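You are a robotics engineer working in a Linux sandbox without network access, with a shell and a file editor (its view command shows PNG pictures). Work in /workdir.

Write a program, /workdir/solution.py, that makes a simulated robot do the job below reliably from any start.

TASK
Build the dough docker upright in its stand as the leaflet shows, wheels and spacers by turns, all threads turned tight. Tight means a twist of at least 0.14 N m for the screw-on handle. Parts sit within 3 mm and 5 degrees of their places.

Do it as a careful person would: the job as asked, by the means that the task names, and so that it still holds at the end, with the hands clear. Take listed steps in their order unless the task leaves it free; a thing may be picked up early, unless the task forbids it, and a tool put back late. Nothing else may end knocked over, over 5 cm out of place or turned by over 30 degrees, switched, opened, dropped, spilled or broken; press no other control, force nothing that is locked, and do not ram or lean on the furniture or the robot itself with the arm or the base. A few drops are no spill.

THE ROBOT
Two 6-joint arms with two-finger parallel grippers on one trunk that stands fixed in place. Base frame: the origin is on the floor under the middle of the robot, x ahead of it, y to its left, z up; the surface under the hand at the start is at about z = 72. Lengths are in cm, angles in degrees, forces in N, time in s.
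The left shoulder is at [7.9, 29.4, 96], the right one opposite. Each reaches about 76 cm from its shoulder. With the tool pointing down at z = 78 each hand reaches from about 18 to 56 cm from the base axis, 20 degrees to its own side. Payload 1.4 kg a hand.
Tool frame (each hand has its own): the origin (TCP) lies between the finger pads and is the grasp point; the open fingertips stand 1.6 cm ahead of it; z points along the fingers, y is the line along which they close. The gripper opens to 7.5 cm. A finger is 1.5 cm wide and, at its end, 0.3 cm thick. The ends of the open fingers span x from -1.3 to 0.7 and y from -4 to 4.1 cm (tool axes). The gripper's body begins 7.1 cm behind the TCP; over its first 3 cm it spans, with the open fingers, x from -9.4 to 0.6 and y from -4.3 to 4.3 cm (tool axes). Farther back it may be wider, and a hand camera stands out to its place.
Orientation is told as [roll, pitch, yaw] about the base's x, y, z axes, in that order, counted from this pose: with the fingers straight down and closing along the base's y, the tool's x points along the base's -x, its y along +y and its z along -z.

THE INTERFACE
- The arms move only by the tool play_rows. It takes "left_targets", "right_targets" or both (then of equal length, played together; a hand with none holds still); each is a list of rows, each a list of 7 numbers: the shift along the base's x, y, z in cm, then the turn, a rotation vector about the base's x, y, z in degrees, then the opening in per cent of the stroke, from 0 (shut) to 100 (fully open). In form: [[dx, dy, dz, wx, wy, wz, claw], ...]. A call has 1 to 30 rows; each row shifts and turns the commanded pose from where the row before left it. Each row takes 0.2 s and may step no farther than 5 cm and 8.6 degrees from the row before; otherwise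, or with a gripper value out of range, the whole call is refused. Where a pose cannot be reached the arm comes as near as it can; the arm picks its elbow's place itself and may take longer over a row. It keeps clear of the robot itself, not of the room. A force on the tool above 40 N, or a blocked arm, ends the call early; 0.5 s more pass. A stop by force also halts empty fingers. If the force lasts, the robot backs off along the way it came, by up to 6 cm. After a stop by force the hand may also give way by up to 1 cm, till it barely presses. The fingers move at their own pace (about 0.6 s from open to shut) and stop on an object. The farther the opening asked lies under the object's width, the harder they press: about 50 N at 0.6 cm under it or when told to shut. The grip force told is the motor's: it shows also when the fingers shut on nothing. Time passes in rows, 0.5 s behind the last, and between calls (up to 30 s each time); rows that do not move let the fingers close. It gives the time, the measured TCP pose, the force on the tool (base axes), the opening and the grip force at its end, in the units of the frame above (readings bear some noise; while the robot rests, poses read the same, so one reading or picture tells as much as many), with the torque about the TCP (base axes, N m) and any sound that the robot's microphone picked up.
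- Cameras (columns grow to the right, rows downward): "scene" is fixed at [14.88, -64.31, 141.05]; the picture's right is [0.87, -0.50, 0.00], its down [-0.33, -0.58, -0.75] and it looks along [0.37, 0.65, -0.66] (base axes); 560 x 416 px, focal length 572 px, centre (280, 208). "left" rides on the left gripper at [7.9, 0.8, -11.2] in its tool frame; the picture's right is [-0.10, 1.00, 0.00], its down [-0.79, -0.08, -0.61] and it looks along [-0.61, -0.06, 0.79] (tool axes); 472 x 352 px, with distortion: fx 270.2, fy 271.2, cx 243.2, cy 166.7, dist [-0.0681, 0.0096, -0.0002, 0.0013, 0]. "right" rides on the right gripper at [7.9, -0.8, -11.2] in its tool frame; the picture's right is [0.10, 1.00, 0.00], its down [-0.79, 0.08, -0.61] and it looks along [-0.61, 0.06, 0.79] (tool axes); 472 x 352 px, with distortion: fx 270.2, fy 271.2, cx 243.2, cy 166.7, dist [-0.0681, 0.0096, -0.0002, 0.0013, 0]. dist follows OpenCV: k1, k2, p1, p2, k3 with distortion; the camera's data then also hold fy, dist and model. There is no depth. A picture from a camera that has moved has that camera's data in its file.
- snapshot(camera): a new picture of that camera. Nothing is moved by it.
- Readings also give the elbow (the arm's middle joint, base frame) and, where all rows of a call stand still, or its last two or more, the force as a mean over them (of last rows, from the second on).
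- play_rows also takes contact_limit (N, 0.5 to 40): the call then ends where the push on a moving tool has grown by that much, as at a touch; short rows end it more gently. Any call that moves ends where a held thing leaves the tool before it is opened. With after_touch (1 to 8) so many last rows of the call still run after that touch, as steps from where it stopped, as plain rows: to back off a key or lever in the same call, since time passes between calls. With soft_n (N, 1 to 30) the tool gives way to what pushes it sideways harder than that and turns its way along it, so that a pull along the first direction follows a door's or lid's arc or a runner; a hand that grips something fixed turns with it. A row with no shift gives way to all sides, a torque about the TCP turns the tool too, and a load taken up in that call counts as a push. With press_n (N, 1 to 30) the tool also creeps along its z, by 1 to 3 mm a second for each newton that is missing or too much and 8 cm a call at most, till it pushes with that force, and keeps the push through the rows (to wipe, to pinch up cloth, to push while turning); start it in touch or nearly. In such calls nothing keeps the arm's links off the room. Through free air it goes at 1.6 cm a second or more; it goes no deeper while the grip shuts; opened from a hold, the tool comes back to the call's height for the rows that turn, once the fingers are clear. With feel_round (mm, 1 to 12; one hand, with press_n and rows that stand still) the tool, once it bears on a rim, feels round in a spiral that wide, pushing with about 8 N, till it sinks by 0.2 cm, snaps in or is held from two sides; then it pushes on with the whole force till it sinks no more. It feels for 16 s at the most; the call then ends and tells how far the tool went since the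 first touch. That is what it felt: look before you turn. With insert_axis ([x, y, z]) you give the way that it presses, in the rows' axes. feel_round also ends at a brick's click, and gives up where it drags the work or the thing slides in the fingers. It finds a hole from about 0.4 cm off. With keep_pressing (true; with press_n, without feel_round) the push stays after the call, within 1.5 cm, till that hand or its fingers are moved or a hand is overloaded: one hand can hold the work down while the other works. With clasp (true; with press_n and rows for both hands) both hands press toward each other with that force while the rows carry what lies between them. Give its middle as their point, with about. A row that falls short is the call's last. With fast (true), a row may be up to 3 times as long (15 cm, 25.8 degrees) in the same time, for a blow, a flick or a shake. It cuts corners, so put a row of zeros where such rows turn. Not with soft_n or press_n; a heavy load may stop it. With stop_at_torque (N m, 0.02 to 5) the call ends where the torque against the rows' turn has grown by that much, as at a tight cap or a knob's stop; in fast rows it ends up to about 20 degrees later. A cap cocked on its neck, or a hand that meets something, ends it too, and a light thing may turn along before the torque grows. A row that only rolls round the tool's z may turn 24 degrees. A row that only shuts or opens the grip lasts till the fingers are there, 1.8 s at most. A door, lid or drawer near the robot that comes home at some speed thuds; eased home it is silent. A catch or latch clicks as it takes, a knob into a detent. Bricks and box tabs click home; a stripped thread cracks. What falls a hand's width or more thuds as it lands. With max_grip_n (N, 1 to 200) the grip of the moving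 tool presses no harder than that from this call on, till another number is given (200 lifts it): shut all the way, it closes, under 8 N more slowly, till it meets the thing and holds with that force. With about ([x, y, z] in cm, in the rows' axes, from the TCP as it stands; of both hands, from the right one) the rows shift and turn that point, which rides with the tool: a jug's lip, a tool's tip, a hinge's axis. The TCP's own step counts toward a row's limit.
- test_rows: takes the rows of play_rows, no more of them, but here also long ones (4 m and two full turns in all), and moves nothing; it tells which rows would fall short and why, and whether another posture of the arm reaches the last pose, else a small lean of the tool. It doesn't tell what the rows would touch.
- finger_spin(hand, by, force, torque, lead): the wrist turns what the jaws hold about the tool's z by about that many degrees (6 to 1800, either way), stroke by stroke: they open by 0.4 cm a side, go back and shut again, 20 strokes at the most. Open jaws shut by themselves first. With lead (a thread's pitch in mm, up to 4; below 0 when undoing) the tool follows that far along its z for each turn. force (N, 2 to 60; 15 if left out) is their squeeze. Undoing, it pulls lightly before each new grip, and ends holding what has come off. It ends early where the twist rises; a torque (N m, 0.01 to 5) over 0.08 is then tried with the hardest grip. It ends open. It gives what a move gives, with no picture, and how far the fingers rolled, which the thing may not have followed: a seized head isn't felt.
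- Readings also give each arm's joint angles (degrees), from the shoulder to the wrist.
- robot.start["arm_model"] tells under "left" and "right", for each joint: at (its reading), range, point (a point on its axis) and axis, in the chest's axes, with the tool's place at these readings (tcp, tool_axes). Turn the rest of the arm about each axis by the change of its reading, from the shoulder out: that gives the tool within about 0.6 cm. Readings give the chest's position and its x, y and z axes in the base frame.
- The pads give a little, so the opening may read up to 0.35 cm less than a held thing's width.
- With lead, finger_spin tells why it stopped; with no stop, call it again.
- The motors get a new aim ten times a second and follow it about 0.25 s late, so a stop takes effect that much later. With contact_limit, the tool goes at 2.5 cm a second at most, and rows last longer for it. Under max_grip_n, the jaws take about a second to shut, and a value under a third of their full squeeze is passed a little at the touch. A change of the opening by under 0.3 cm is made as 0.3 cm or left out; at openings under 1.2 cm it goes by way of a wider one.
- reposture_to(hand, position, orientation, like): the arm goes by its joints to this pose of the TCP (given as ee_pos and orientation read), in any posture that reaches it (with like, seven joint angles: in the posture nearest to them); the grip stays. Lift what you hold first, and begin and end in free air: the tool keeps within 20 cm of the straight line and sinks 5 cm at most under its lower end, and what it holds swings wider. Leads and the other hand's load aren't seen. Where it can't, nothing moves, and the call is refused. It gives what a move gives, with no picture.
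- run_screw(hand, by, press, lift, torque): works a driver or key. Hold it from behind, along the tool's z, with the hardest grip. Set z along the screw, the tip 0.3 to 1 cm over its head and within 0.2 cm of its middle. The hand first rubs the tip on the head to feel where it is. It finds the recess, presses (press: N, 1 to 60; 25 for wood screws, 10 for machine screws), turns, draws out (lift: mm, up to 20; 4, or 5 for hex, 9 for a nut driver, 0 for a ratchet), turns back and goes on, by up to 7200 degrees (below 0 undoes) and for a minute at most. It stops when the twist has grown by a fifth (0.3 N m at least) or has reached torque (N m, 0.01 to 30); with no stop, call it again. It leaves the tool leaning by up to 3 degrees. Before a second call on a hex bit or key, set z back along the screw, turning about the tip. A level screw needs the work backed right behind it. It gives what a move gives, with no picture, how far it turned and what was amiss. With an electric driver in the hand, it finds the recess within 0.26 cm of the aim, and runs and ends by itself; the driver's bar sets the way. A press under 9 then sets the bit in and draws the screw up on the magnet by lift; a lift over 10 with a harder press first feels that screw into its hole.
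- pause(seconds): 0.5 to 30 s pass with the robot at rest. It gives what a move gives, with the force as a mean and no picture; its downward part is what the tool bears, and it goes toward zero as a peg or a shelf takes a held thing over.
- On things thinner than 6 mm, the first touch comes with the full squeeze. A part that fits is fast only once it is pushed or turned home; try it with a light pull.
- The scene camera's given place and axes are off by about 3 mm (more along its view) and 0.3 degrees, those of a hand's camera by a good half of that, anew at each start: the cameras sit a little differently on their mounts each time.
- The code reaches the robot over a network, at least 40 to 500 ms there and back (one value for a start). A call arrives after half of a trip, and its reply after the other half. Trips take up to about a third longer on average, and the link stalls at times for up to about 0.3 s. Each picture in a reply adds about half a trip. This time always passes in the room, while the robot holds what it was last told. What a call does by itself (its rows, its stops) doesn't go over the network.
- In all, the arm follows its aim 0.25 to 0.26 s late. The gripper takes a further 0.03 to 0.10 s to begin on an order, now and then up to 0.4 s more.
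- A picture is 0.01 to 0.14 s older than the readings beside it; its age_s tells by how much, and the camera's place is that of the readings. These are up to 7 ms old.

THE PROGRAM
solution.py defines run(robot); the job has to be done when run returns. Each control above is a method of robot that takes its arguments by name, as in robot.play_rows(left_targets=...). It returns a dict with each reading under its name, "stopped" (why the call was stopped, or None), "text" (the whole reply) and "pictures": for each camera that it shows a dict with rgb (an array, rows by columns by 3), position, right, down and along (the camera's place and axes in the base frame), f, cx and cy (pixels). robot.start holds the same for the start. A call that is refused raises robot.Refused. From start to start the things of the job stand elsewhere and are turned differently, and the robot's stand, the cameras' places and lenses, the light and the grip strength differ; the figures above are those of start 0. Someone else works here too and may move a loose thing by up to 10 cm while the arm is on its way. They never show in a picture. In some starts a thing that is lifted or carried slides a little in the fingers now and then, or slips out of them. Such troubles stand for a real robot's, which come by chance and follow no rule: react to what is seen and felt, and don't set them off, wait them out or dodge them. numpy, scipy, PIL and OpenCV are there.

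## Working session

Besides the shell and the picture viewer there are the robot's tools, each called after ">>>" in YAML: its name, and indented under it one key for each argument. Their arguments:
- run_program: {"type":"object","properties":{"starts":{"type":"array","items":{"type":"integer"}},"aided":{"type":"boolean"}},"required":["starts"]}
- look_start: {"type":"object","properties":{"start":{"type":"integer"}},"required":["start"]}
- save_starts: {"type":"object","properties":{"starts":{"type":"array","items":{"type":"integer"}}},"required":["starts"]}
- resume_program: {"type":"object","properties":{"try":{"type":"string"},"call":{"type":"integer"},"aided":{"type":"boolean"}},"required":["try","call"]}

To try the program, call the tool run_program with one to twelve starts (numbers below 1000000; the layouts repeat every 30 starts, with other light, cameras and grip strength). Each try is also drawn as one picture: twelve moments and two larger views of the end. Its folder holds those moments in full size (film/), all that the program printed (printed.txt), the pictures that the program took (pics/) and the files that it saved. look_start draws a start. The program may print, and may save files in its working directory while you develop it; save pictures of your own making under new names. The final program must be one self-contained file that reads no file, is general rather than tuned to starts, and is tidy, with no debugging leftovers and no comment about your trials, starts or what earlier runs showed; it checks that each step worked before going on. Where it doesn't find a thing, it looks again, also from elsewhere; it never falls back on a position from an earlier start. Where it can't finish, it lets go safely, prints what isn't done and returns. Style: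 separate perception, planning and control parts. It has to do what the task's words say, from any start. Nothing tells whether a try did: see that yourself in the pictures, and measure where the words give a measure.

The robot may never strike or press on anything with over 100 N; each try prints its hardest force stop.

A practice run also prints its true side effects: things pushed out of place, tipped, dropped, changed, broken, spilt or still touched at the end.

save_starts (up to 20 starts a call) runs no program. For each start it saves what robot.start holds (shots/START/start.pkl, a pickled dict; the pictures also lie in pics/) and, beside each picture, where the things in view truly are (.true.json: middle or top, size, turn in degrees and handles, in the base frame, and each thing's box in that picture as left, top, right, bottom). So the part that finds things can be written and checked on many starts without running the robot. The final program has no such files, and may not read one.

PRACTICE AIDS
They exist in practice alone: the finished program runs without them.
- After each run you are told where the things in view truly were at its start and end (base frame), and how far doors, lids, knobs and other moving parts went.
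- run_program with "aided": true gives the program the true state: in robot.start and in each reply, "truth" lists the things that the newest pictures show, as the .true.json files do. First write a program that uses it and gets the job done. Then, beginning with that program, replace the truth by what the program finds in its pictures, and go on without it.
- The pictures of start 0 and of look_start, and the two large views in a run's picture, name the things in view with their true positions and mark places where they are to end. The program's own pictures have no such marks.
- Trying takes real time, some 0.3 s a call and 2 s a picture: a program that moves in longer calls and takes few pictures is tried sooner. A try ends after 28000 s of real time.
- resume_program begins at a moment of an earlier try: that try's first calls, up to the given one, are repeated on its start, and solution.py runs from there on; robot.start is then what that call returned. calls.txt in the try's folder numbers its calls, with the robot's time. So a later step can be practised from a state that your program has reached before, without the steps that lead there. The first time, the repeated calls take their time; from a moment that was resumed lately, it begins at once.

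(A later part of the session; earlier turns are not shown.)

```bash
cd /workdir && cat src/d_edges.py src/e_models.py
```

```text
# ======================================================================================
# Perception, part 1: fitting known shapes to the edges in pictures.
# ======================================================================================

# The direction in RGB in which each material differs from what usually lies behind it.
TINTS = {'plain': (0, 0, 0), 'red': (1, -0.5, -0.5), 'blue': (-0.7, -0.1, 0.8),
         'wood': (0.8, 0.1, -0.7), 'white': (1, 1, 1), 'dark': (-1, -1, -1)}


class Shape:
    """Convex solids, and the rims of holes in their faces, as sampled edge points."""

    def __init__(self, solids, holes=(), spacing=0.15):
        self.solids = list(solids)
        lines = []
        for index, solid in enumerate(self.solids):
            for a, b, first, second in solid.edges():
                crease = solid.creases and first @ second < 0.6
                lines.append((a, b, first, second, crease, index, solid.material))
        for outline, z, facing in holes:
            rim = lift(outline, z)
            for a, b in zip(rim, np.roll(rim, -1, axis=0)):
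                lines.append((a, b, facing * UP, facing * UP, True, -1, 'plain'))
        samples = []
        for a, b, first, second, crease, index, material in lines:
            length = np.linalg.norm(b - a)
            count = max(1, round(length / spacing))
            rest = [*unit(b - a), *first, *second, *unit(TINTS[material]), crease, index, length / count]
            samples += [[*(a + (b - a) * (k + 0.5) / count), *rest] for k in range(count)]
        samples = np.array(samples)
        self.points, self.tangents, self.first, self.second, self.tints = np.split(samples[:, :15], 5, axis=1)
        self.crease, self.owner, self.length = samples[:, 15] > 0, samples[:, 16], samples[:, 17]

    def visible(self, eye):
        """The indices of the edge points seen from eye, and which of them are on the outline."""
        sight = eye - self.points
        a, b = (self.first * sight).sum(1), (self.second * sight).sum(1)
        outline = (a > 0) != (b > 0)
        steep = np.minimum(a, b) > 0.06 * np.linalg.norm(sight, axis=1)
        index = np.flatnonzero(outline | (steep & self.crease))
        starts = self.points[index] + 0.03 * unit(sight[index])
        seen = np.ones(len(index), bool)
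        for k, solid in enumerate(self.solids):
            seen &= (self.owner[index] == k) | ~solid.hides(starts, eye, -0.005)
        return index[seen], outline[index[seen]]


class Picture:
    """One camera picture. Points are given in the camera's axes: right, down, along."""

    PAD = 80

    def __init__(self, data):
        self.rgb = np.asarray(data['rgb'], np.float32)
        self.size = np.array(self.rgb.shape[1::-1])
        self.focal = np.array([data['f'], data.get('fy', data['f'])], float)
        self.centre = np.array([data['cx'], data['cy']], float) - 0.5
        self.distortion = np.array(data.get('dist', np.zeros(5)), float)
        self.pose = pose(data['position'], square_up(np.transpose([data['right'], data['down'], data['along']])))
        smooth = cv2.GaussianBlur(self.rgb, (0, 0), 0.6)
        self.slopes = [cv2.Scharr(smooth, cv2.CV_32F, *d) / 32 for d in ((1, 0), (0, 1))]
        self.level = cv2.GaussianBlur(self.rgb.mean(2), (0, 0), 3) + 40
        self.fields = {}

    def project(self, points):
        x, y = np.moveaxis(points[..., :2] / np.maximum(points[..., 2:], 0.5), -1, 0)
        k1, k2, p1, p2, k3 = self.distortion
        r2 = np.minimum(x * x + y * y, 2.0)
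        gain = 1 + r2 * (k1 + r2 * (k2 + r2 * k3))
        bent = [x * gain + 2 * p1 * x * y + p2 * (r2 + 2 * x * x), y * gain + p1 * (r2 + 2 * y * y) + 2 * p2 * x * y]
        return np.stack(bent, axis=-1) * self.focal + self.centre

    def flow(self, place, points):
        """How the pixels of a shape's points move for each of the six ways to nudge the shape."""
        moved = np.array([carry(place @ nudge(1e-3 * way), points) for way in np.eye(6)])
        return np.moveaxis(self.project(moved) - self.project(carry(place, points)), 0, -1) / 1e-3

    def ray(self, pixel):
        ray = np.append((pixel - self.centre) / self.focal, 1.0)
        for _ in range(6):
            ray[:2] += (pixel - self.project(ray)) / self.focal
        return unit(ray)

    def shows(self, points, blockers=(), border=2.0):
        """Which points are in the picture and not behind a blocker (solids, their place, a margin)."""
        pixels = self.project(points)
        seen = (points[:, 2] > 2) & np.all((pixels > border) & (pixels < self.size - 1 - border), axis=1)
        for solids, place, margin in blockers:
            back = inverse(place)
            local, eye = carry(back, points), back[:3, 3]
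            rays = unit(local - eye)
            for solid in solids:
                toward = solid.middle - eye
                near = seen & (toward @ toward - (rays @ toward) ** 2 < (solid.radius + 2 * margin) ** 2)
                if near.any():
                    seen[near] = ~solid.hides(local[near], eye, margin)
        return seen

    @staticmethod
    def read(image, pixels):
        grid = np.asarray(pixels, np.float32)
        return cv2.remap(image, grid[..., 0], grid[..., 1], cv2.INTER_CUBIC, borderMode=cv2.BORDER_REPLICATE)

    def field(self, sector, tint):
        """The edge quality everywhere for one of 16 normals, a little widened, less its local mean."""
        key = (sector if any(tint) else sector % 8, tint)
        if key not in self.fields:
            normal = np.float32([np.cos(sector * np.pi / 8), np.sin(sector * np.pi / 8)])
            quality = cv2.GaussianBlur(edge_quality(*self.slopes, self.level, normal, np.float32(tint))[0], (0, 0), 0.8)
            self.fields[key] = np.pad(quality - 0.5 * cv2.blur(quality, (15, 15)), self.PAD)
        return self.fields[key]


def edge_quality(right, down, level, normals, tints):
    """How much colour slopes look like an edge with this outward normal, and their size across it."""
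    across = right * normals[..., :1] + down * normals[..., 1:]
    ones = np.ones(3, np.float32)
    power = (across * across) @ ones
    size = np.sqrt(power) + 1e-6
    aligned = power / ((right * right + down * down) @ ones + 1e-6)
    contrast = power / (power + (0.04 * level) ** 2)
    polarity = 1 - 0.7 * np.clip(4 * ((across * tints) @ ones) / size, 0, 1)
    return contrast * aligned ** 2 * polarity, size


class Outline:
    """The edges of a shape as they appear in a picture from a given place (shape to camera)."""

    def __init__(self, picture, shape, place, blockers=(), most=400):
        index, outer = shape.visible(inverse(place)[:3, 3])
        seen = picture.shows(carry(place, shape.points[index]), blockers)
        self.share = shape.length[index[seen]].sum() / (shape.length[index].sum() + 1e-9)
        step = max(1, int(np.ceil(seen.sum() / most)))
        index, outer = index[seen][::step], outer[seen][::step]
        self.picture, self.points, self.owner = picture, shape.points[index], shape.owner[index]
        self.pixels = picture.project(carry(place, self.points))
        along = picture.project(carry(place, self.points + 0.01 * shape.tangents[index])) - self.pixels
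        outward = shape.first[index] + shape.second[index]
        outward = picture.project(carry(place, self.points + 0.01 * outward)) - self.pixels
        normals = unit(along[:, ::-1] * [1, -1])
        self.normals = normals * np.where((normals * outward).sum(1, keepdims=True) < 0, -1, 1)
        self.tints = shape.tints[index] * outer[:, None]
        self.weights = np.minimum(np.linalg.norm(along, axis=1) * 100 * shape.length[index] * step, 3.0)
        self.length = float(self.weights.sum())

    def find_edges(self, reach):
        """Along each normal: the offsets of the edges in the picture, and their quality."""
        offsets = np.arange(-np.ceil(reach) - 0.5, np.ceil(reach) + 0.75, 0.5)
        pixels = self.pixels[:, None] + offsets[:, None] * self.normals[:, None]
        right, down, level = (Picture.read(image, pixels) for image in (*self.picture.slopes, self.picture.level))
        quality, size = edge_quality(right, down, level, self.normals[:, None], self.tints[:, None])
        before, here, after = size[:, :-2], size[:, 1:-1], size[:, 2:]
        peak = (here >= before) & (here > after)
        fine = 0.25 * (after - before) / np.maximum(2 * here - before - after, 1e-6)
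        strongest = ndimage.maximum_filter1d(here, 13, axis=1)
        return offsets[1:-1] + np.clip(fine, -0.25, 0.25), quality[:, 1:-1] * peak * np.sqrt(here / strongest)

    def support(self):
        """The share of the outline that lies on edges of the picture."""
        if not self.length:
            return 0.0
        offsets, quality = self.find_edges(3)
        met = (np.minimum(1.6 * quality, 1) * np.exp(-0.5 * (offsets / 0.9) ** 2)).max(axis=1)
        return float(met @ self.weights / self.length)

    def slide(self, reach):
        """The mean edge quality under the outline for each shift of up to reach pixels."""
        total = np.zeros((2 * reach + 1,) * 2, np.float32)
        corners = np.round(self.pixels).astype(int) + Picture.PAD - reach
        sectors = np.round(np.arctan2(self.normals[:, 1], self.normals[:, 0]) * 8 / np.pi).astype(int) % 16
        for (x, y), sector, tint, weight in zip(corners, sectors, self.tints, self.weights):
            total += weight * self.picture.field(sector, tuple(tint))[y:y + len(total), x:x + len(total)]
        return total / (self.length + 1e-9)


class Match:
    """A shape laid on its edges in a picture, from an expected place and that place's covariance.

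    nudge: how the shape lies off the expected place. covariance: what doubt is left about that.
    support: the share of its outline that the picture bears out. surprise: how unlikely the nudge was.
    """

    SHORTEST = 25

    def __init__(self, picture, shape, place, covariance, blockers=()):
        self.picture, self.shape, self.place, self.blockers = picture, shape, place, blockers
        self.prior, self.stiffness = covariance, np.linalg.inv(covariance)
        self.nudge, self.covariance, self.support, self.surprise = np.zeros(6), covariance, 0.0, 0.0
        self.outline = self.outline_at(self.nudge)
        best = -1.0
        for start in self.starts() if self.outline.length >= self.SHORTEST else ():
            six, left, outline = self.refine(start)
            support, surprise = outline.support(), six @ self.stiffness @ six
            if outline.length >= self.SHORTEST and support - 0.004 * surprise > best:
                best = support - 0.004 * surprise
                self.nudge, self.covariance, self.outline = six, left, outline
                self.support, self.surprise = support, surprise

    def outline_at(self, six, most=400):
        return Outline(self.picture, self.shape, self.place @ nudge(six), self.blockers, most)

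    def starts(self):
        """The likeliest nudges from a coarse search over shifts and the two main changes of outline."""
        flow = self.picture.flow(self.place, self.outline.points)
        slope = flow.mean(0)
        scatter = slope @ self.prior @ slope.T
        gain = self.prior @ slope.T @ np.linalg.inv(scatter)
        reach = min(Picture.PAD, int(3.5 * np.sqrt(np.linalg.eigvalsh(scatter)[-1])) + 1)
        root = (np.eye(6) - gain @ slope) @ np.linalg.cholesky(self.prior)
        across = np.einsum('ni,nij->nj', self.outline.normals, flow) @ root
        _, sizes, ways = np.linalg.svd(across / np.sqrt(len(across)), full_matrices=False)
        counts = np.minimum(sizes[:2] * 1.1, [4, 2]).astype(int)
        if reach <= 4 and not counts.any():
            return [np.zeros(6)]
        shifts = np.stack(np.meshgrid(*[np.arange(-reach, reach + 1)] * 2), axis=-1)
        unlikely = ((shifts @ np.linalg.inv(scatter + np.eye(2))) * shifts).sum(-1)
        found = []
        for steps in itertools.product(*(np.arange(-n, n + 1) * 2.5 / (n + 0.5) for n in counts)):
            six = root @ (steps @ ways[:2])
            outline = self.outline_at(six, 120)
            scores = outline.slide(reach) * min(1.0, 1.5 * outline.share / self.outline.share)
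            scores -= 0.004 * (unlikely + np.square(steps).sum())
            for at in map(tuple, np.argwhere(scores >= np.maximum(ndimage.maximum_filter(scores, 7), 0.7 * scores.max()))):
                found.append((scores[at], six + gain @ shifts[at]))
        found.sort(key=lambda entry: -entry[0])
        return [six for score, six in found[:3] if score >= 0.7 * found[0][0]]

    def refine(self, six):
        normal = self.stiffness
        for width in (2.5, 1.8, 1.2, 0.8, 0.6, 0.6):
            outline = self.outline_at(six)
            if outline.length < self.SHORTEST:
                break
            targets, quality = outline.find_edges(2.5 * width + 1)
            slope = np.einsum('ni,nij->nj', outline.normals, self.picture.flow(self.place @ nudge(six), outline.points))
            weights, step = outline.weights / (4 * width ** 2), np.zeros(6)
            for _ in range(6):
                share = quality * np.exp(-0.5 * ((targets - (slope @ step)[:, None]) / width) ** 2)
                share /= share.sum(1, keepdims=True) + 0.15
                normal = (slope.T * (weights * share.sum(1))) @ slope + self.stiffness
                step = np.linalg.solve(normal, slope.T @ (weights * (share * targets).sum(1)) - self.stiffness @ six)
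            six = nudge_of(nudge(six) @ nudge(step))
        return six, np.linalg.inv(normal), self.outline_at(six)


# ======================================================================================
# Perception, part 2: what the things and the grippers look like.
# ======================================================================================

TABLE = 72.0
BOARD_HEIGHT = 1.0
SOCKET_TOP, SOCKET_FLOOR = 5.2, 1.2
SEAT, SHOULDER, TIP = 7.4, 20.5, 21.75
HANDLE_LENGTH = 7.4
WHEEL_HEIGHT, SPACER_HEIGHT = 1.8, 1.0


class Model:
    """A kind of thing: its shape for the eyes and its blocks for the planner."""

    def __init__(self, kind, shape, blocks=(), height=0.0, width=0.0):
        self.kind, self.shape, self.blocks, self.height, self.width = kind, shape, list(blocks), height, width


def stand_model():
    solids = [prism(rectangle(16, 12), 0, SOCKET_FLOOR, 'blue'), prism(rectangle(4.3, 4.3), SOCKET_FLOOR, SOCKET_TOP)]
    shape = Shape(solids, [(rectangle(2.5, 2.5), SOCKET_TOP, 1)], spacing=0.25)
    return Model('stand', shape, [box(16, 12, 0, SOCKET_FLOOR), box(4.3, 4.3, 0, SOCKET_TOP)])


def board_model():
    shape = Shape([prism(rectangle(32, 27), 0, BOARD_HEIGHT, 'dark', creases=False)], spacing=0.4)
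    return Model('board', shape, [box(32, 27, 0, BOARD_HEIGHT)])


def wheel_model():
    half = WHEEL_HEIGHT / 2
    spike = stack([(circle(0.27, 8), 1.47), (circle(0.16, 8), 2.73)], 'white', creases=False)
    spikes = [spike.moved(turn(z=18 * k) @ shift(z=-0.505 * (-1) ** k) @ turn(y=90)) for k in range(20)]
    holes = [(circle(0.54), side * half, side) for side in (1, -1)]
    shape = Shape([prism(circle(1.52), -half, half, 'white'), *spikes], holes, spacing=0.2)
    return Model('wheel', shape, [drum(2.75, -half, half)], WHEEL_HEIGHT, 5.4)


def spacer_model():
    half = SPACER_HEIGHT / 2
    shape = Shape([prism(circle(1.2), -half, half, 'red')], [(circle(0.54), side * half, side) for side in (1, -1)])
    return Model('spacer', shape, [drum(1.2, -half, half)], SPACER_HEIGHT, 2.4)


def spindle_model():
    solids = [prism(rectangle(2.4, 2.4, 0.3), 0, SEAT - 0.35, 'wood', creases=False), prism(circle(1.15), SEAT - 0.35, SEAT),
              prism(circle(0.5), SEAT, SHOULDER), prism(circle(0.4), SHOULDER, TIP, 'white')]
    return Model('spindle', Shape(solids, spacing=0.2), [box(2.4, 2.4, 0, SEAT), drum(0.8, SEAT, TIP)], TIP, 1.0)


def handle_model():
    solids = [prism(rectangle(2.4, 2.4, 0.3), 1.45, HANDLE_LENGTH, 'wood', creases=False), prism(circle(1.12), 0, 1.45)]
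    return Model('handle', Shape(solids, [(circle(0.43), 0, -1)]), [box(2.4, 2.4, 0, HANDLE_LENGTH)], HANDLE_LENGTH, 2.4)


STAND, BOARD, WHEEL, SPACER = stand_model(), board_model(), wheel_model(), spacer_model()
SPINDLE, HANDLE = spindle_model(), handle_model()


def loft(*layers):
    """The convex body spanned by rectangles, each given as z, least and most x, least and most y."""
    return Solid([[x, y, z] for z, x0, x1, y0, y1 in layers for x in (x0, x1) for y in (y0, y1)])


class Gripper:
    """The gripper of one hand at one opening, in tool axes."""

    FINGER = [loft((1.6, -0.55, 0.6, 0, 0.3), (-1.0, -2.2, 0.65, 0, 1.0), (-3.2, -4.3, 0.65, 0, 1.5), (-5.4, -4.3, 0.65, 0, 2.5)),
              loft((-3.2, -4.3, -4, 0, 1.5), (-5.2, -9.4, -4, 0, 2.4), (-7.2, -9.4, 0.65, 0, 2.5), (-5.4, -4, 0.65, 0, 2.5))]
    CORNER = np.array([0.6, 0.0, 1.6])

    def __init__(self, hand, opening):
        y = 0.8 if hand == 'left' else -0.8
        sides = [pose([0, side * opening / 2, 0], np.diag([1, side, 1])) for side in (1, -1)]
        self.fingers = [solid.moved(side) for solid in self.FINGER for side in sides]
        self.body = [loft((-5.7, -9.4, 0.6, -4, 4), (-7.1, -9.4, 0.6, -4.6, 4.6), (-10.1, -9.4, 0.6, -4.6, 4.6)),
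                     prism(circle(3.0, 12) + [-4.4, 0], -19, -10),
                     loft((-11.3, -2, 8, y - 0.7, y + 0.7), (-14, -2, 8, y - 0.7, y + 0.7)),
                     loft((-10.6, 7, 10.6, y - 1.3, y + 1.3), (-14.2, 7, 10.6, y - 1.3, y + 1.3))]
        self.finger_skin = np.vstack([solid.skin(0.9 if k < 2 else 1.8) for k, solid in enumerate(self.fingers)])
        self.body_skin = np.vstack([solid.skin(1.6) for solid in self.body])
        self.blocks = [box(5, opening + 2, -4, 1.6).moved(shift(x=-1.8)),
                       box(10, max(opening + 5, 9.2), -10.1, -4).moved(shift(x=-4.4)),
                       drum(3.2, -19, -10).moved(shift(x=-4.4)), box(12, 2.6, -14.2, -10.6).moved(shift(4.6, y))]


@functools.lru_cache(maxsize=None)
def gripper(hand, quarters):
    return Gripper(hand, quarters / 4)


def gripper_at(hand, opening):
    return gripper(hand, round(4 * opening))
```

```bash
cd /workdir && cat src/f_belief.py src/g_eyes.py src/h_planning.py src/i_control.py
```

```text
# ======================================================================================
# Perception, part 3: one estimate of where the arms truly are and where the things lie.
# ======================================================================================

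class Belief:
    """A Kalman filter over the errors of the arms' joints and the poses of cameras and things.

    Each unknown has six numbers. A pose is held relative to its parent: the base (None), a
    hand or another thing. A hand's pose follows from its joint readings, a lasting offset
    for each joint, and the joints' play, which is forgotten as they move.
    """

    OFFSET = np.array([1.5, 2.5, 2.5, 3.0, 3.0, 3.0])
    PLAY = np.array([0.2, 0.25, 0.25, 0.3, 0.25, 0.25])
    PLAY_TRAVEL = 6.0

    def __init__(self, kinematics, joints):
        self.kinematics, self.joints = kinematics, dict(joints)
        self.values, self.slots, self.parents, self.models = {}, {}, {}, {}
        self.covariance = np.zeros((0, 0))
        for hand in HANDS:
            self.put(hand + ' offset', np.zeros(6), self.OFFSET)
            self.put(hand + ' play', np.zeros(6), self.PLAY)

    def put(self, name, value, spread, parent=None, model=None):
        """Enter an unknown, or enter it anew, forgetting all that was known of it."""
        if name not in self.slots:
            self.slots[name] = slice(len(self.covariance), len(self.covariance) + 6)
            self.covariance = np.pad(self.covariance, (0, 6))
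        self.values[name], self.parents[name] = value, parent
        if model:
            self.models[name] = model
        self.loosen(name, spread, keep=np.zeros(6))

    def forget(self, name):
        self.models.pop(name, None)

    def loosen(self, name, spread, keep=None):
        """Add doubt: six standard deviations or a covariance."""
        slot = self.slots[name]
        if keep is not None:
            self.covariance[slot] *= keep[:, None]
            self.covariance[:, slot] *= keep
        self.covariance[slot, slot] += spread if np.ndim(spread) == 2 else np.diag(np.square(spread))

    def moved(self, hand, joints, travel=0.0):
        keep = np.exp(-np.maximum(np.abs(joints - self.joints[hand]), travel) / self.PLAY_TRAVEL)
        self.values[hand + ' play'] = self.values[hand + ' play'] * keep
        self.loosen(hand + ' play', self.PLAY * np.sqrt(1 - keep ** 2), keep)
        self.joints[hand] = joints

    def joint_error(self, hand):
        return self.values[hand + ' offset'] + self.values[hand + ' play']

    def true_joints(self, hand):
        return self.joints[hand] + self.joint_error(hand)

    def place(self, name):
        """The pose of a hand, camera or thing in the base frame."""
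        if name is None:
            return np.eye(4)
        if name in HANDS:
            return self.kinematics[name].forward(self.true_joints(name))
        return self.place(self.parents[name]) @ self.values[name]

    def slopes(self, name):
        """How that pose is nudged, in base axes, by each of the unknowns."""
        if name is None or name in HANDS:
            slopes = np.zeros((6, len(self.covariance)))
            for part in (' offset', ' play') if name else ():
                slopes[:, self.slots[name + part]] = self.kinematics[name].screws(self.true_joints(name))
            return slopes
        slopes = self.slopes(self.parents[name])
        slopes[:, self.slots[name]] += adjoint(self.place(name))
        return slopes

    def relative(self, name, frame):
        """The pose of one thing in the axes of another, and its slopes in the first one's own axes."""
        place = self.place(name)
        return inverse(self.place(frame)) @ place, adjoint(inverse(place)) @ (self.slopes(name) - self.slopes(frame))

    def doubt(self, name, frame, at=np.eye(4)):
        """The standard deviations of the frame at, which rides on a thing, as seen from another."""
        slopes = adjoint(inverse(at)) @ self.relative(name, frame)[1]
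        return np.sqrt(np.diag(slopes @ self.covariance @ slopes.T))

    def attach(self, name, parent, frame=None, value=None):
        """Give a thing a new parent where it is now, or where value in the axes of frame is."""
        if value is not None:
            self.put(name, value, np.zeros(6), frame)
        self.values[name], slopes = self.relative(name, parent)
        change = np.eye(len(self.covariance))
        change[self.slots[name]] = slopes
        self.covariance = change @ self.covariance @ change.T
        self.parents[name] = parent

    def correct(self, slopes, prior, six, left):
        """Take in that what has these slopes and the covariance prior lies at six, with covariance left."""
        gain = self.covariance @ slopes.T @ np.linalg.inv(prior)
        self.covariance = self.covariance - gain @ (prior - left) @ gain.T
        self.covariance = (self.covariance + self.covariance.T) / 2
        step = gain @ six
        for name, slot in self.slots.items():
            value = self.values[name]
            self.values[name] = value + step[slot] if value.ndim == 1 else value @ nudge(step[slot])

    def assume(self, name, frame, value, spread):
        """Take in that a thing lies at value in the axes of frame, within spread (its own axes)."""
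        place, slopes = self.relative(name, frame)
        prior = slopes @ self.covariance @ slopes.T + 1e-8 * np.eye(6)
        gain = prior @ np.linalg.inv(prior + np.diag(np.square(spread)))
        self.correct(slopes, prior, gain @ nudge_of(inverse(place) @ value), prior - gain @ prior)


# ======================================================================================
# Perception, part 4: finding things and keeping track of them.
# ======================================================================================

class Eyes:
    ENOUGH = 0.42

    def __init__(self, rig):
        self.rig, self.belief = rig, rig.belief
        for camera, data in rig.robot.start['pictures'].items():
            place = Picture(data).pose
            if camera in HANDS:
                rig.mounts[camera] = inverse(self.belief.place(camera)) @ place
                self.belief.put(camera + ' camera', rig.mounts[camera], [0.2, 0.2, 0.45, 0.25, 0.25, 0.25], camera)
            else:
                self.belief.put(camera + ' camera', place, [0.3, 0.3, 0.8, 0.35, 0.35, 0.35])

    def snap(self, camera):
        picture = self.rig.picture(camera)
        picture.camera = camera + ' camera'
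        return picture

    def blockers(self, picture, name=None):
        """What may stand between the camera and a thing."""
        belief, blockers = self.belief, []
        back = inverse(belief.place(picture.camera))
        for hand in HANDS:
            model = gripper_at(hand, self.rig.openings[hand])
            own = picture.camera == hand + ' camera'
            margin = 0.12 if own or belief.parents.get(name) == hand else 0.5
            blockers.append((model.fingers + model.body[:1 if own else 4], back @ belief.place(hand), margin))
        for thing, model in belief.models.items():
            if thing != name and model is not BOARD:
                blockers.append((model.shape.solids, back @ belief.place(thing), 0.04))
        return blockers

    def match(self, picture, name):
        place, slopes = self.belief.relative(name, picture.camera)
        distance = np.linalg.norm(place[:3, 3])
        axes = place[:3, :3].T @ swing(UP, place[:3, 3])
        floor = np.diag(np.square([0, 0, 0, 0.2, 0.2, 0.2]))
        floor[:3, :3] = axes @ np.diag(np.square(distance * np.array([0.0005, 0.0005, 0.003]))) @ axes.T
        prior = slopes @ self.belief.covariance @ slopes.T + floor
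        match = Match(picture, self.belief.models[name].shape, place, prior, self.blockers(picture, name))
        match.slopes = slopes
        return match

    def sight(self, picture, name, enough=None):
        """Refine the belief by one thing in one picture. Tells whether the thing was seen there."""
        match = self.match(picture, name)
        seen = match.support >= (enough or self.ENOUGH) and match.surprise < 40
        if seen:
            self.belief.correct(match.slopes, match.prior, match.nudge, match.covariance)
        self.note(picture, name, match, seen)
        return seen

    def note(self, picture, name, match, seen):
        pass

    def look(self, camera, *names):
        picture = self.snap(camera)
        return [self.sight(picture, name) for name in names]


# ======================================================================================
# Planning: free postures, paths, grasps and viewpoints.
# ======================================================================================

FURNITURE = [box(200, 300, 60, TABLE).moved(shift(x=110)), box(28, 36, TABLE, 140)]
FAR = 4.0


def tool_axes(yaw, tilt, lean=0.0):
    """Fingers that point toward yaw, raised by tilt from straight down, the camera beneath them."""
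    return spins(UP, yaw) @ spins([0, -1, 0], tilt) @ spins([1, 0, 0], lean) @ FINGERS_DOWN


def poses(positions, axes):
    result = np.zeros(axes.shape[:-2] + (4, 4))
    result[..., :3, :3], result[..., :3, 3], result[..., 3, 3] = axes, positions, 1
    return result


def grid(*values):
    return [axis.ravel() for axis in np.meshgrid(*(np.asarray(v, float) for v in values), indexing='ij')]


def between(a, b, step):
    """Postures from a (left out) to b, no joint moving more than step from one to the next."""
    count = max(1, int(np.ceil(np.abs(b - a).max() / step)))
    return a + (b - a) * np.arange(1, count + 1)[:, None] / count


class Planner:
    def __init__(self, belief, openings):
        self.belief, self.kinematics, self.openings = belief, belief.kinematics, openings
        self.keep_out = []
        self.random = np.random.default_rng(0)

    def thing_blocks(self, name):
        return [block.moved(self.belief.place(name)) for block in self.belief.models[name].blocks]

    def held_by(self, hand):
        return [name for name in self.belief.models if self.belief.parents[name] == hand]

    def arm_blocks(self, hand, joints=None):
        joints = self.belief.true_joints(hand) if joints is None else joints
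        tool, marks = self.kinematics[hand].forward(joints), self.kinematics[hand].skeleton(joints)
        blocks = [block.moved(tool) for block in gripper_at(hand, self.openings[hand]).blocks]
        blocks += [rod(a, b, 4.0) for a, b in zip(marks, marks[1:])]
        return [Block(block.place, block.half + [0, 0, 1.5], block.radius + 1.5) for block in blocks]

    def obstacles(self, hand, ignore=(), other_arm=True):
        names = [name for name in self.belief.models if name not in ignore and self.belief.parents[name] != hand]
        blocks = FURNITURE + self.keep_out + [block for name in names for block in self.thing_blocks(name)]
        return blocks + (self.arm_blocks(other(hand)) if other_arm else [])

    def clearance(self, hand, joints, blocks, opening=None, with_load=True):
        """For each posture: the room round the fingers and what they hold, and round the rest of the arm."""
        kinematics = self.kinematics[hand]
        hand_model = gripper_at(hand, self.openings[hand] if opening is None else opening)
        load = [carry(self.belief.values[name], solid.corners[::2]) for name in self.held_by(hand) if with_load
                for solid in self.belief.models[name].shape.solids]
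        front = np.vstack([hand_model.finger_skin, *load])
        tools, marks = kinematics.forward(joints), kinematics.skeleton(joints)
        links = np.concatenate([marks[:, 1:2] + (marks[:, 2:3] - marks[:, 1:2]) * np.linspace(0, 1, 7)[:, None], marks[:, 3:]], 1)
        room = np.full((2, len(joints)), FAR)
        for k, points in enumerate((front, hand_model.body_skin)):
            middle = (points.min(0) + points.max(0)) / 2
            radius = np.linalg.norm(points - middle, axis=1).max()
            placed = points @ np.swapaxes(tools[:, :3, :3], 1, 2) + tools[:, None, :3, 3]
            for block in blocks:
                near = block.distance(tools[:, :3, :3] @ middle + tools[:, :3, 3]) - radius < room[k]
                if near.any():
                    room[k, near] = np.minimum(room[k, near], block.distance(placed[near]).min(1))
        for block in blocks:
            room[1] = np.minimum(room[1], block.distance(links).min(1) - 4.0)
        return room

    def path(self, hand, goal, margin=2.0):
        """Postures that lead to goal with margin all round, by way of up to two others; or None."""
        start, blocks = self.belief.true_joints(hand), self.obstacles(hand)
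        kinematics = self.kinematics[hand]
        ends = self.clearance(hand, np.array([start, goal]), blocks).min(0) - 0.15
        spots = kinematics.forward(np.array([start, goal]))[:, :3, 3]

        def is_free(postures):
            away = np.linalg.norm(kinematics.forward(postures)[:, None, :3, 3] - spots, axis=2)
            needed = np.minimum(margin, (ends + 0.15 * away).min(1))
            return np.all(self.clearance(hand, postures, blocks).min(0) >= needed)

        def raised(joints, shifts):
            tools = np.tile(kinematics.forward(joints), (len(shifts), 1, 1))
            tools[:, :3, 3] += shifts
            return kinematics.solve(tools)

        routes = [[goal]]
        for spread in (2, 5, 10, 16):
            offsets = self.random.normal([-0.4, 0, 0.7], 0.6, (3, 25, 3)) * spread
            first, last, middle = raised(start, offsets[0]), raised(goal, offsets[1]), raised((start + goal) / 2, offsets[2])
            middle += self.random.normal(0, spread, middle.shape) * [0.5, 0, 0, 1, 1, 1]
            options = [[a, goal] for a in (*middle, *first[:8], *last[:8])] + [[a, b, goal] for a, b in zip(first, last)]
            options += [[a, m, b, goal] for a, m, b in zip(first, middle, last)] if spread > 5 else []
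            options = [route for route in options if kinematics.slack(np.array(route[:-1])).min() > 2]
            routes += sorted(options, key=lambda route: np.abs(np.diff([start, *route], axis=0)).max(1).sum())
        for route in routes:
            legs = list(zip([start, *route], route))
            if is_free(np.array(route)) and all(is_free(between(a, b, 1.5)) for a, b in legs):
                return np.vstack([between(a, b, 4.0) for a, b in legs])
        return None

    def line(self, hand, goal, step=1.5):
        """Postures that take the tool straight to a pose, as far as the arm can follow."""
        start = self.belief.place(hand)
        turning = rotation_vector(goal[:3, :3] @ start[:3, :3].T)
        way = goal[:3, 3] - start[:3, 3]
        count = max(1, int(np.ceil(max(np.linalg.norm(way) / step, np.linalg.norm(turning) / 6))))
        tools = [pose(start[:3, 3] + way * k / count, rotation(turning * k / count) @ start[:3, :3]) for k in range(1, count + 1)]
        postures = self.kinematics[hand].solve(tools)
        return postures[np.logical_and.accumulate(self.kinematics[hand].slack(postures) > -4)]

    def best_posture(self, hand, tools, cost, margin=2.5, blocks=None):
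        """Of tool poses with these costs, the free postures, cheapest first."""
        joints = self.kinematics[hand].solve(tools)
        slack = self.kinematics[hand].slack(joints)
        cost = cost + np.maximum(15 - slack, 0) / 10
        order = [k for k in np.argsort(cost) if slack[k] > 4]
        blocks = self.obstacles(hand) if blocks is None else blocks
        for first in range(0, len(order), 40):
            batch = joints[order[first:first + 40]]
            yield from batch[self.clearance(hand, batch, blocks).min(0) >= margin]

    def viewpoints(self, hand, target, distance, dip, toward=None, rise=8.0):
        """Free postures whose camera has target rise degrees above its axis, best first.

        It is wanted at this distance, looking down by dip degrees, and toward this heading if one is given.
        """
        mount = self.belief.values[hand + ' camera']
        ray = mount[:3, :3] @ rotation([rise, 0, 0]) @ UP
        outward = heading(target - self.kinematics[hand].points[0])
        yaw, tilt, away = grid(outward + np.arange(-100, 101, 10), np.arange(-35, 71, 5), distance * np.array([0.85, 1, 1.2, 1.45]))
        axes = tool_axes(yaw, tilt)
        sight = axes @ ray
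        tools = poses(target - sight * away[:, None] - axes @ mount[:3, 3], axes)
        cost = np.abs(np.log(away / distance)) * 5 + np.abs(np.degrees(np.arcsin(-sight[:, 2])) - dip) / 20
        cost += np.abs(wrap(yaw - outward)) / 100 if toward is None else np.abs(wrap(yaw - toward)) / 25
        return self.best_posture(hand, tools, cost)


# ======================================================================================
# Control, part 1: moving the arms to true poses, in spite of their friction.
# ======================================================================================

def tool_reading(reading, hand):
    axes = Rotation.from_euler('xyz', reading[hand + '_orientation'], degrees=True).as_matrix() @ FINGERS_DOWN
    return pose(reading[hand + '_ee_pos'], axes)


def step_between(a, b):
    """The shift and turn, in base axes, from one tool pose to another."""
    return np.append(b[:3, 3] - a[:3, 3], rotation_vector(b[:3, :3] @ a[:3, :3].T))


class Rig:
    """The robot's calls. It keeps the commanded poses and tells the belief of each reading."""

    BAND = np.array([0.3, 0.95, 0.48, 0.42, 0.47, 0.34])

    def __init__(self, robot):
        self.robot, self.reading = robot, dict(robot.start)
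        self.kinematics = {hand: Kinematics(robot.start['arm_model'][hand], robot.start['chest position']) for hand in HANDS}
        self.aim = {hand: tool_reading(robot.start, hand) for hand in HANDS}
        self.belief = Belief(self.kinematics, {hand: self.kinematics[hand].solve(self.aim[hand]) for hand in HANDS})
        self.openings = {hand: robot.start[hand + '_width'] for hand in HANDS}
        self.claw = {hand: 100.0 for hand in HANDS}
        self.sag = {hand: np.zeros(6) for hand in HANDS}
        self.bands = {hand: self.BAND.copy() for hand in HANDS}
        self.mounts = {}

    def take_in(self, reply, moved=None, travel=0.0):
        self.reading = reply
        for hand in HANDS:
            self.openings[hand] = reply[hand + '_width']
            self.note_pose(hand, tool_reading(reply, hand), travel if hand == moved else 0.0)

    def note_pose(self, hand, tool, travel=0.0):
        joints = self.kinematics[hand].solve(tool)
        if np.isnan(joints).any():
            joints = np.array(self.reading[hand + '_joint angles'])[JOINTS]
        self.belief.moved(hand, joints, travel)

    def picture(self, camera):
        picture = Picture(self.robot.snapshot(camera=camera)['pictures'][camera])
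        if camera in HANDS:
            self.note_pose(camera, picture.pose @ inverse(self.mounts[camera]))
        return picture

    def force(self, hand):
        return np.array(self.reading[hand + '_contact_force'])

    def play(self, hand, aims, pace=4.5, travel=0.0, **options):
        """Command these tool poses, as the motors read them. Tells whether all were played."""
        stations = [self.aim[hand]]
        for aim in aims:
            start, step = stations[-1], step_between(stations[-1], aim)
            count = max(1, int(np.ceil(max(np.linalg.norm(step[:3]) / pace, np.linalg.norm(step[3:]) / 8.3))))
            stations += [pose(start[:3, 3] + step[:3] * k / count, rotation(step[3:] * k / count) @ start[:3, :3])
                         for k in range(1, count + 1)]
        for first in range(0, len(stations) - 1, 30):
            part = stations[first:first + 31]
            rows = [[*map(float, step_between(a, b)), self.claw[hand]] for a, b in zip(part, part[1:])]
            reply = self.robot.play_rows(**{hand + '_targets': rows}, **options)
            self.take_in(reply, hand, travel)
            self.aim[hand] = part[-1]
            if reply['stopped'] or 'as far as the arm can' in reply['text']:
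                self.aim[hand] = tool_reading(reply, hand)
                return False
        return True

    def lag(self, hand):
        return np.nan_to_num(self.kinematics[hand].solve(self.aim[hand]) - self.belief.joints[hand])

    def band(self, hand, joints):
        """By how much each joint trails its command as it slides. The shoulder's grows with its load."""
        out = self.kinematics[hand].forward(joints)[:2, 3] - self.kinematics[hand].points[0][:2]
        return self.bands[hand] * [1, np.linalg.norm(out) / 50, 1, 1, 1, 1]

    def follow(self, hand, postures, free=True, **options):
        """Go through true postures. Each joint's command leads by what its friction takes."""
        goals = np.reshape(postures, (-1, 6)) - self.belief.joint_error(hand)
        if not len(goals):
            return False
        sag, lead, run, commands = self.sag[hand], self.lag(hand), np.zeros(6), []
        steps = np.diff([self.belief.joints[hand], *goals], axis=0)
        for goal, step in zip(goals, steps):
            run = np.where(run * step >= 0, run + step, step)
            side, band = np.sign(run), self.band(hand, goal)
            starting = sag + side * np.maximum(side * (lead - sag), 0.85 * band)
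            lead = np.where(np.abs(run) > 0.5, sag + side * band, np.where(np.abs(run) > 0.05, starting, lead))
            commands.append(goal + lead)
        done = self.play(hand, self.kinematics[hand].forward(np.array(commands)), travel=np.abs(steps).sum(0), **options)
        if done and free:
            miss = np.clip(goals[-1] - self.belief.joints[hand], -1, 1) * (np.abs(run) > 0.5)
            self.sag[hand] = sag + 0.4 * miss
            self.bands[hand] = np.clip(self.bands[hand] + 0.1 * miss * side, 0.15, 1.5)
        self.debug = (hand, goals[-1], run, side, done and free)
        return done

    def point_slopes(self, hand, point):
        """How a point in base axes that rides on the tool moves for one degree of each joint."""
        return (adjoint(shift(*-point)) @ self.kinematics[hand].screws(self.belief.true_joints(hand)))[:3]

    def trim(self, hand, point, target, tolerance, height=0.15, tries=8):
        """Bring a point of the tool to a target with the wrist and the shoulder, the finest joints for it."""
        for attempt in range(tries + 1):
            here = carry(self.belief.place(hand), point)
            miss = target - here
            if np.linalg.norm(miss[:2]) < tolerance and abs(miss[2]) < height or attempt == tries:
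                return attempt < tries
            slopes, step = self.point_slopes(hand, here), np.zeros(6)
            step[[1, 3, 4]] = np.linalg.solve(slopes[:, [1, 3, 4]], miss)
            reach = np.abs(step) * np.linalg.norm(slopes, axis=0)
            step[reach < 0.6 * np.array([0, height, 0, tolerance, tolerance, 0])] = 0
            self.follow(hand, self.belief.true_joints(hand) + step)

    def lower(self, hand, point, depth, **options):
        """Lower a point of the tool by the shoulder alone, while friction holds the other joints."""
        step = np.zeros(6)
        step[1] = -depth / self.point_slopes(hand, carry(self.belief.place(hand), point))[2, 1]
        return self.follow(hand, between(self.belief.true_joints(hand), self.belief.true_joints(hand) + step, 0.4), free=False, **options)

    def set_fingers(self, hand, opening, **options):
        self.claw[hand] = float(np.clip(100 * opening / STROKE, 0, 100))
        return self.play(hand, [self.aim[hand]], **options)
```

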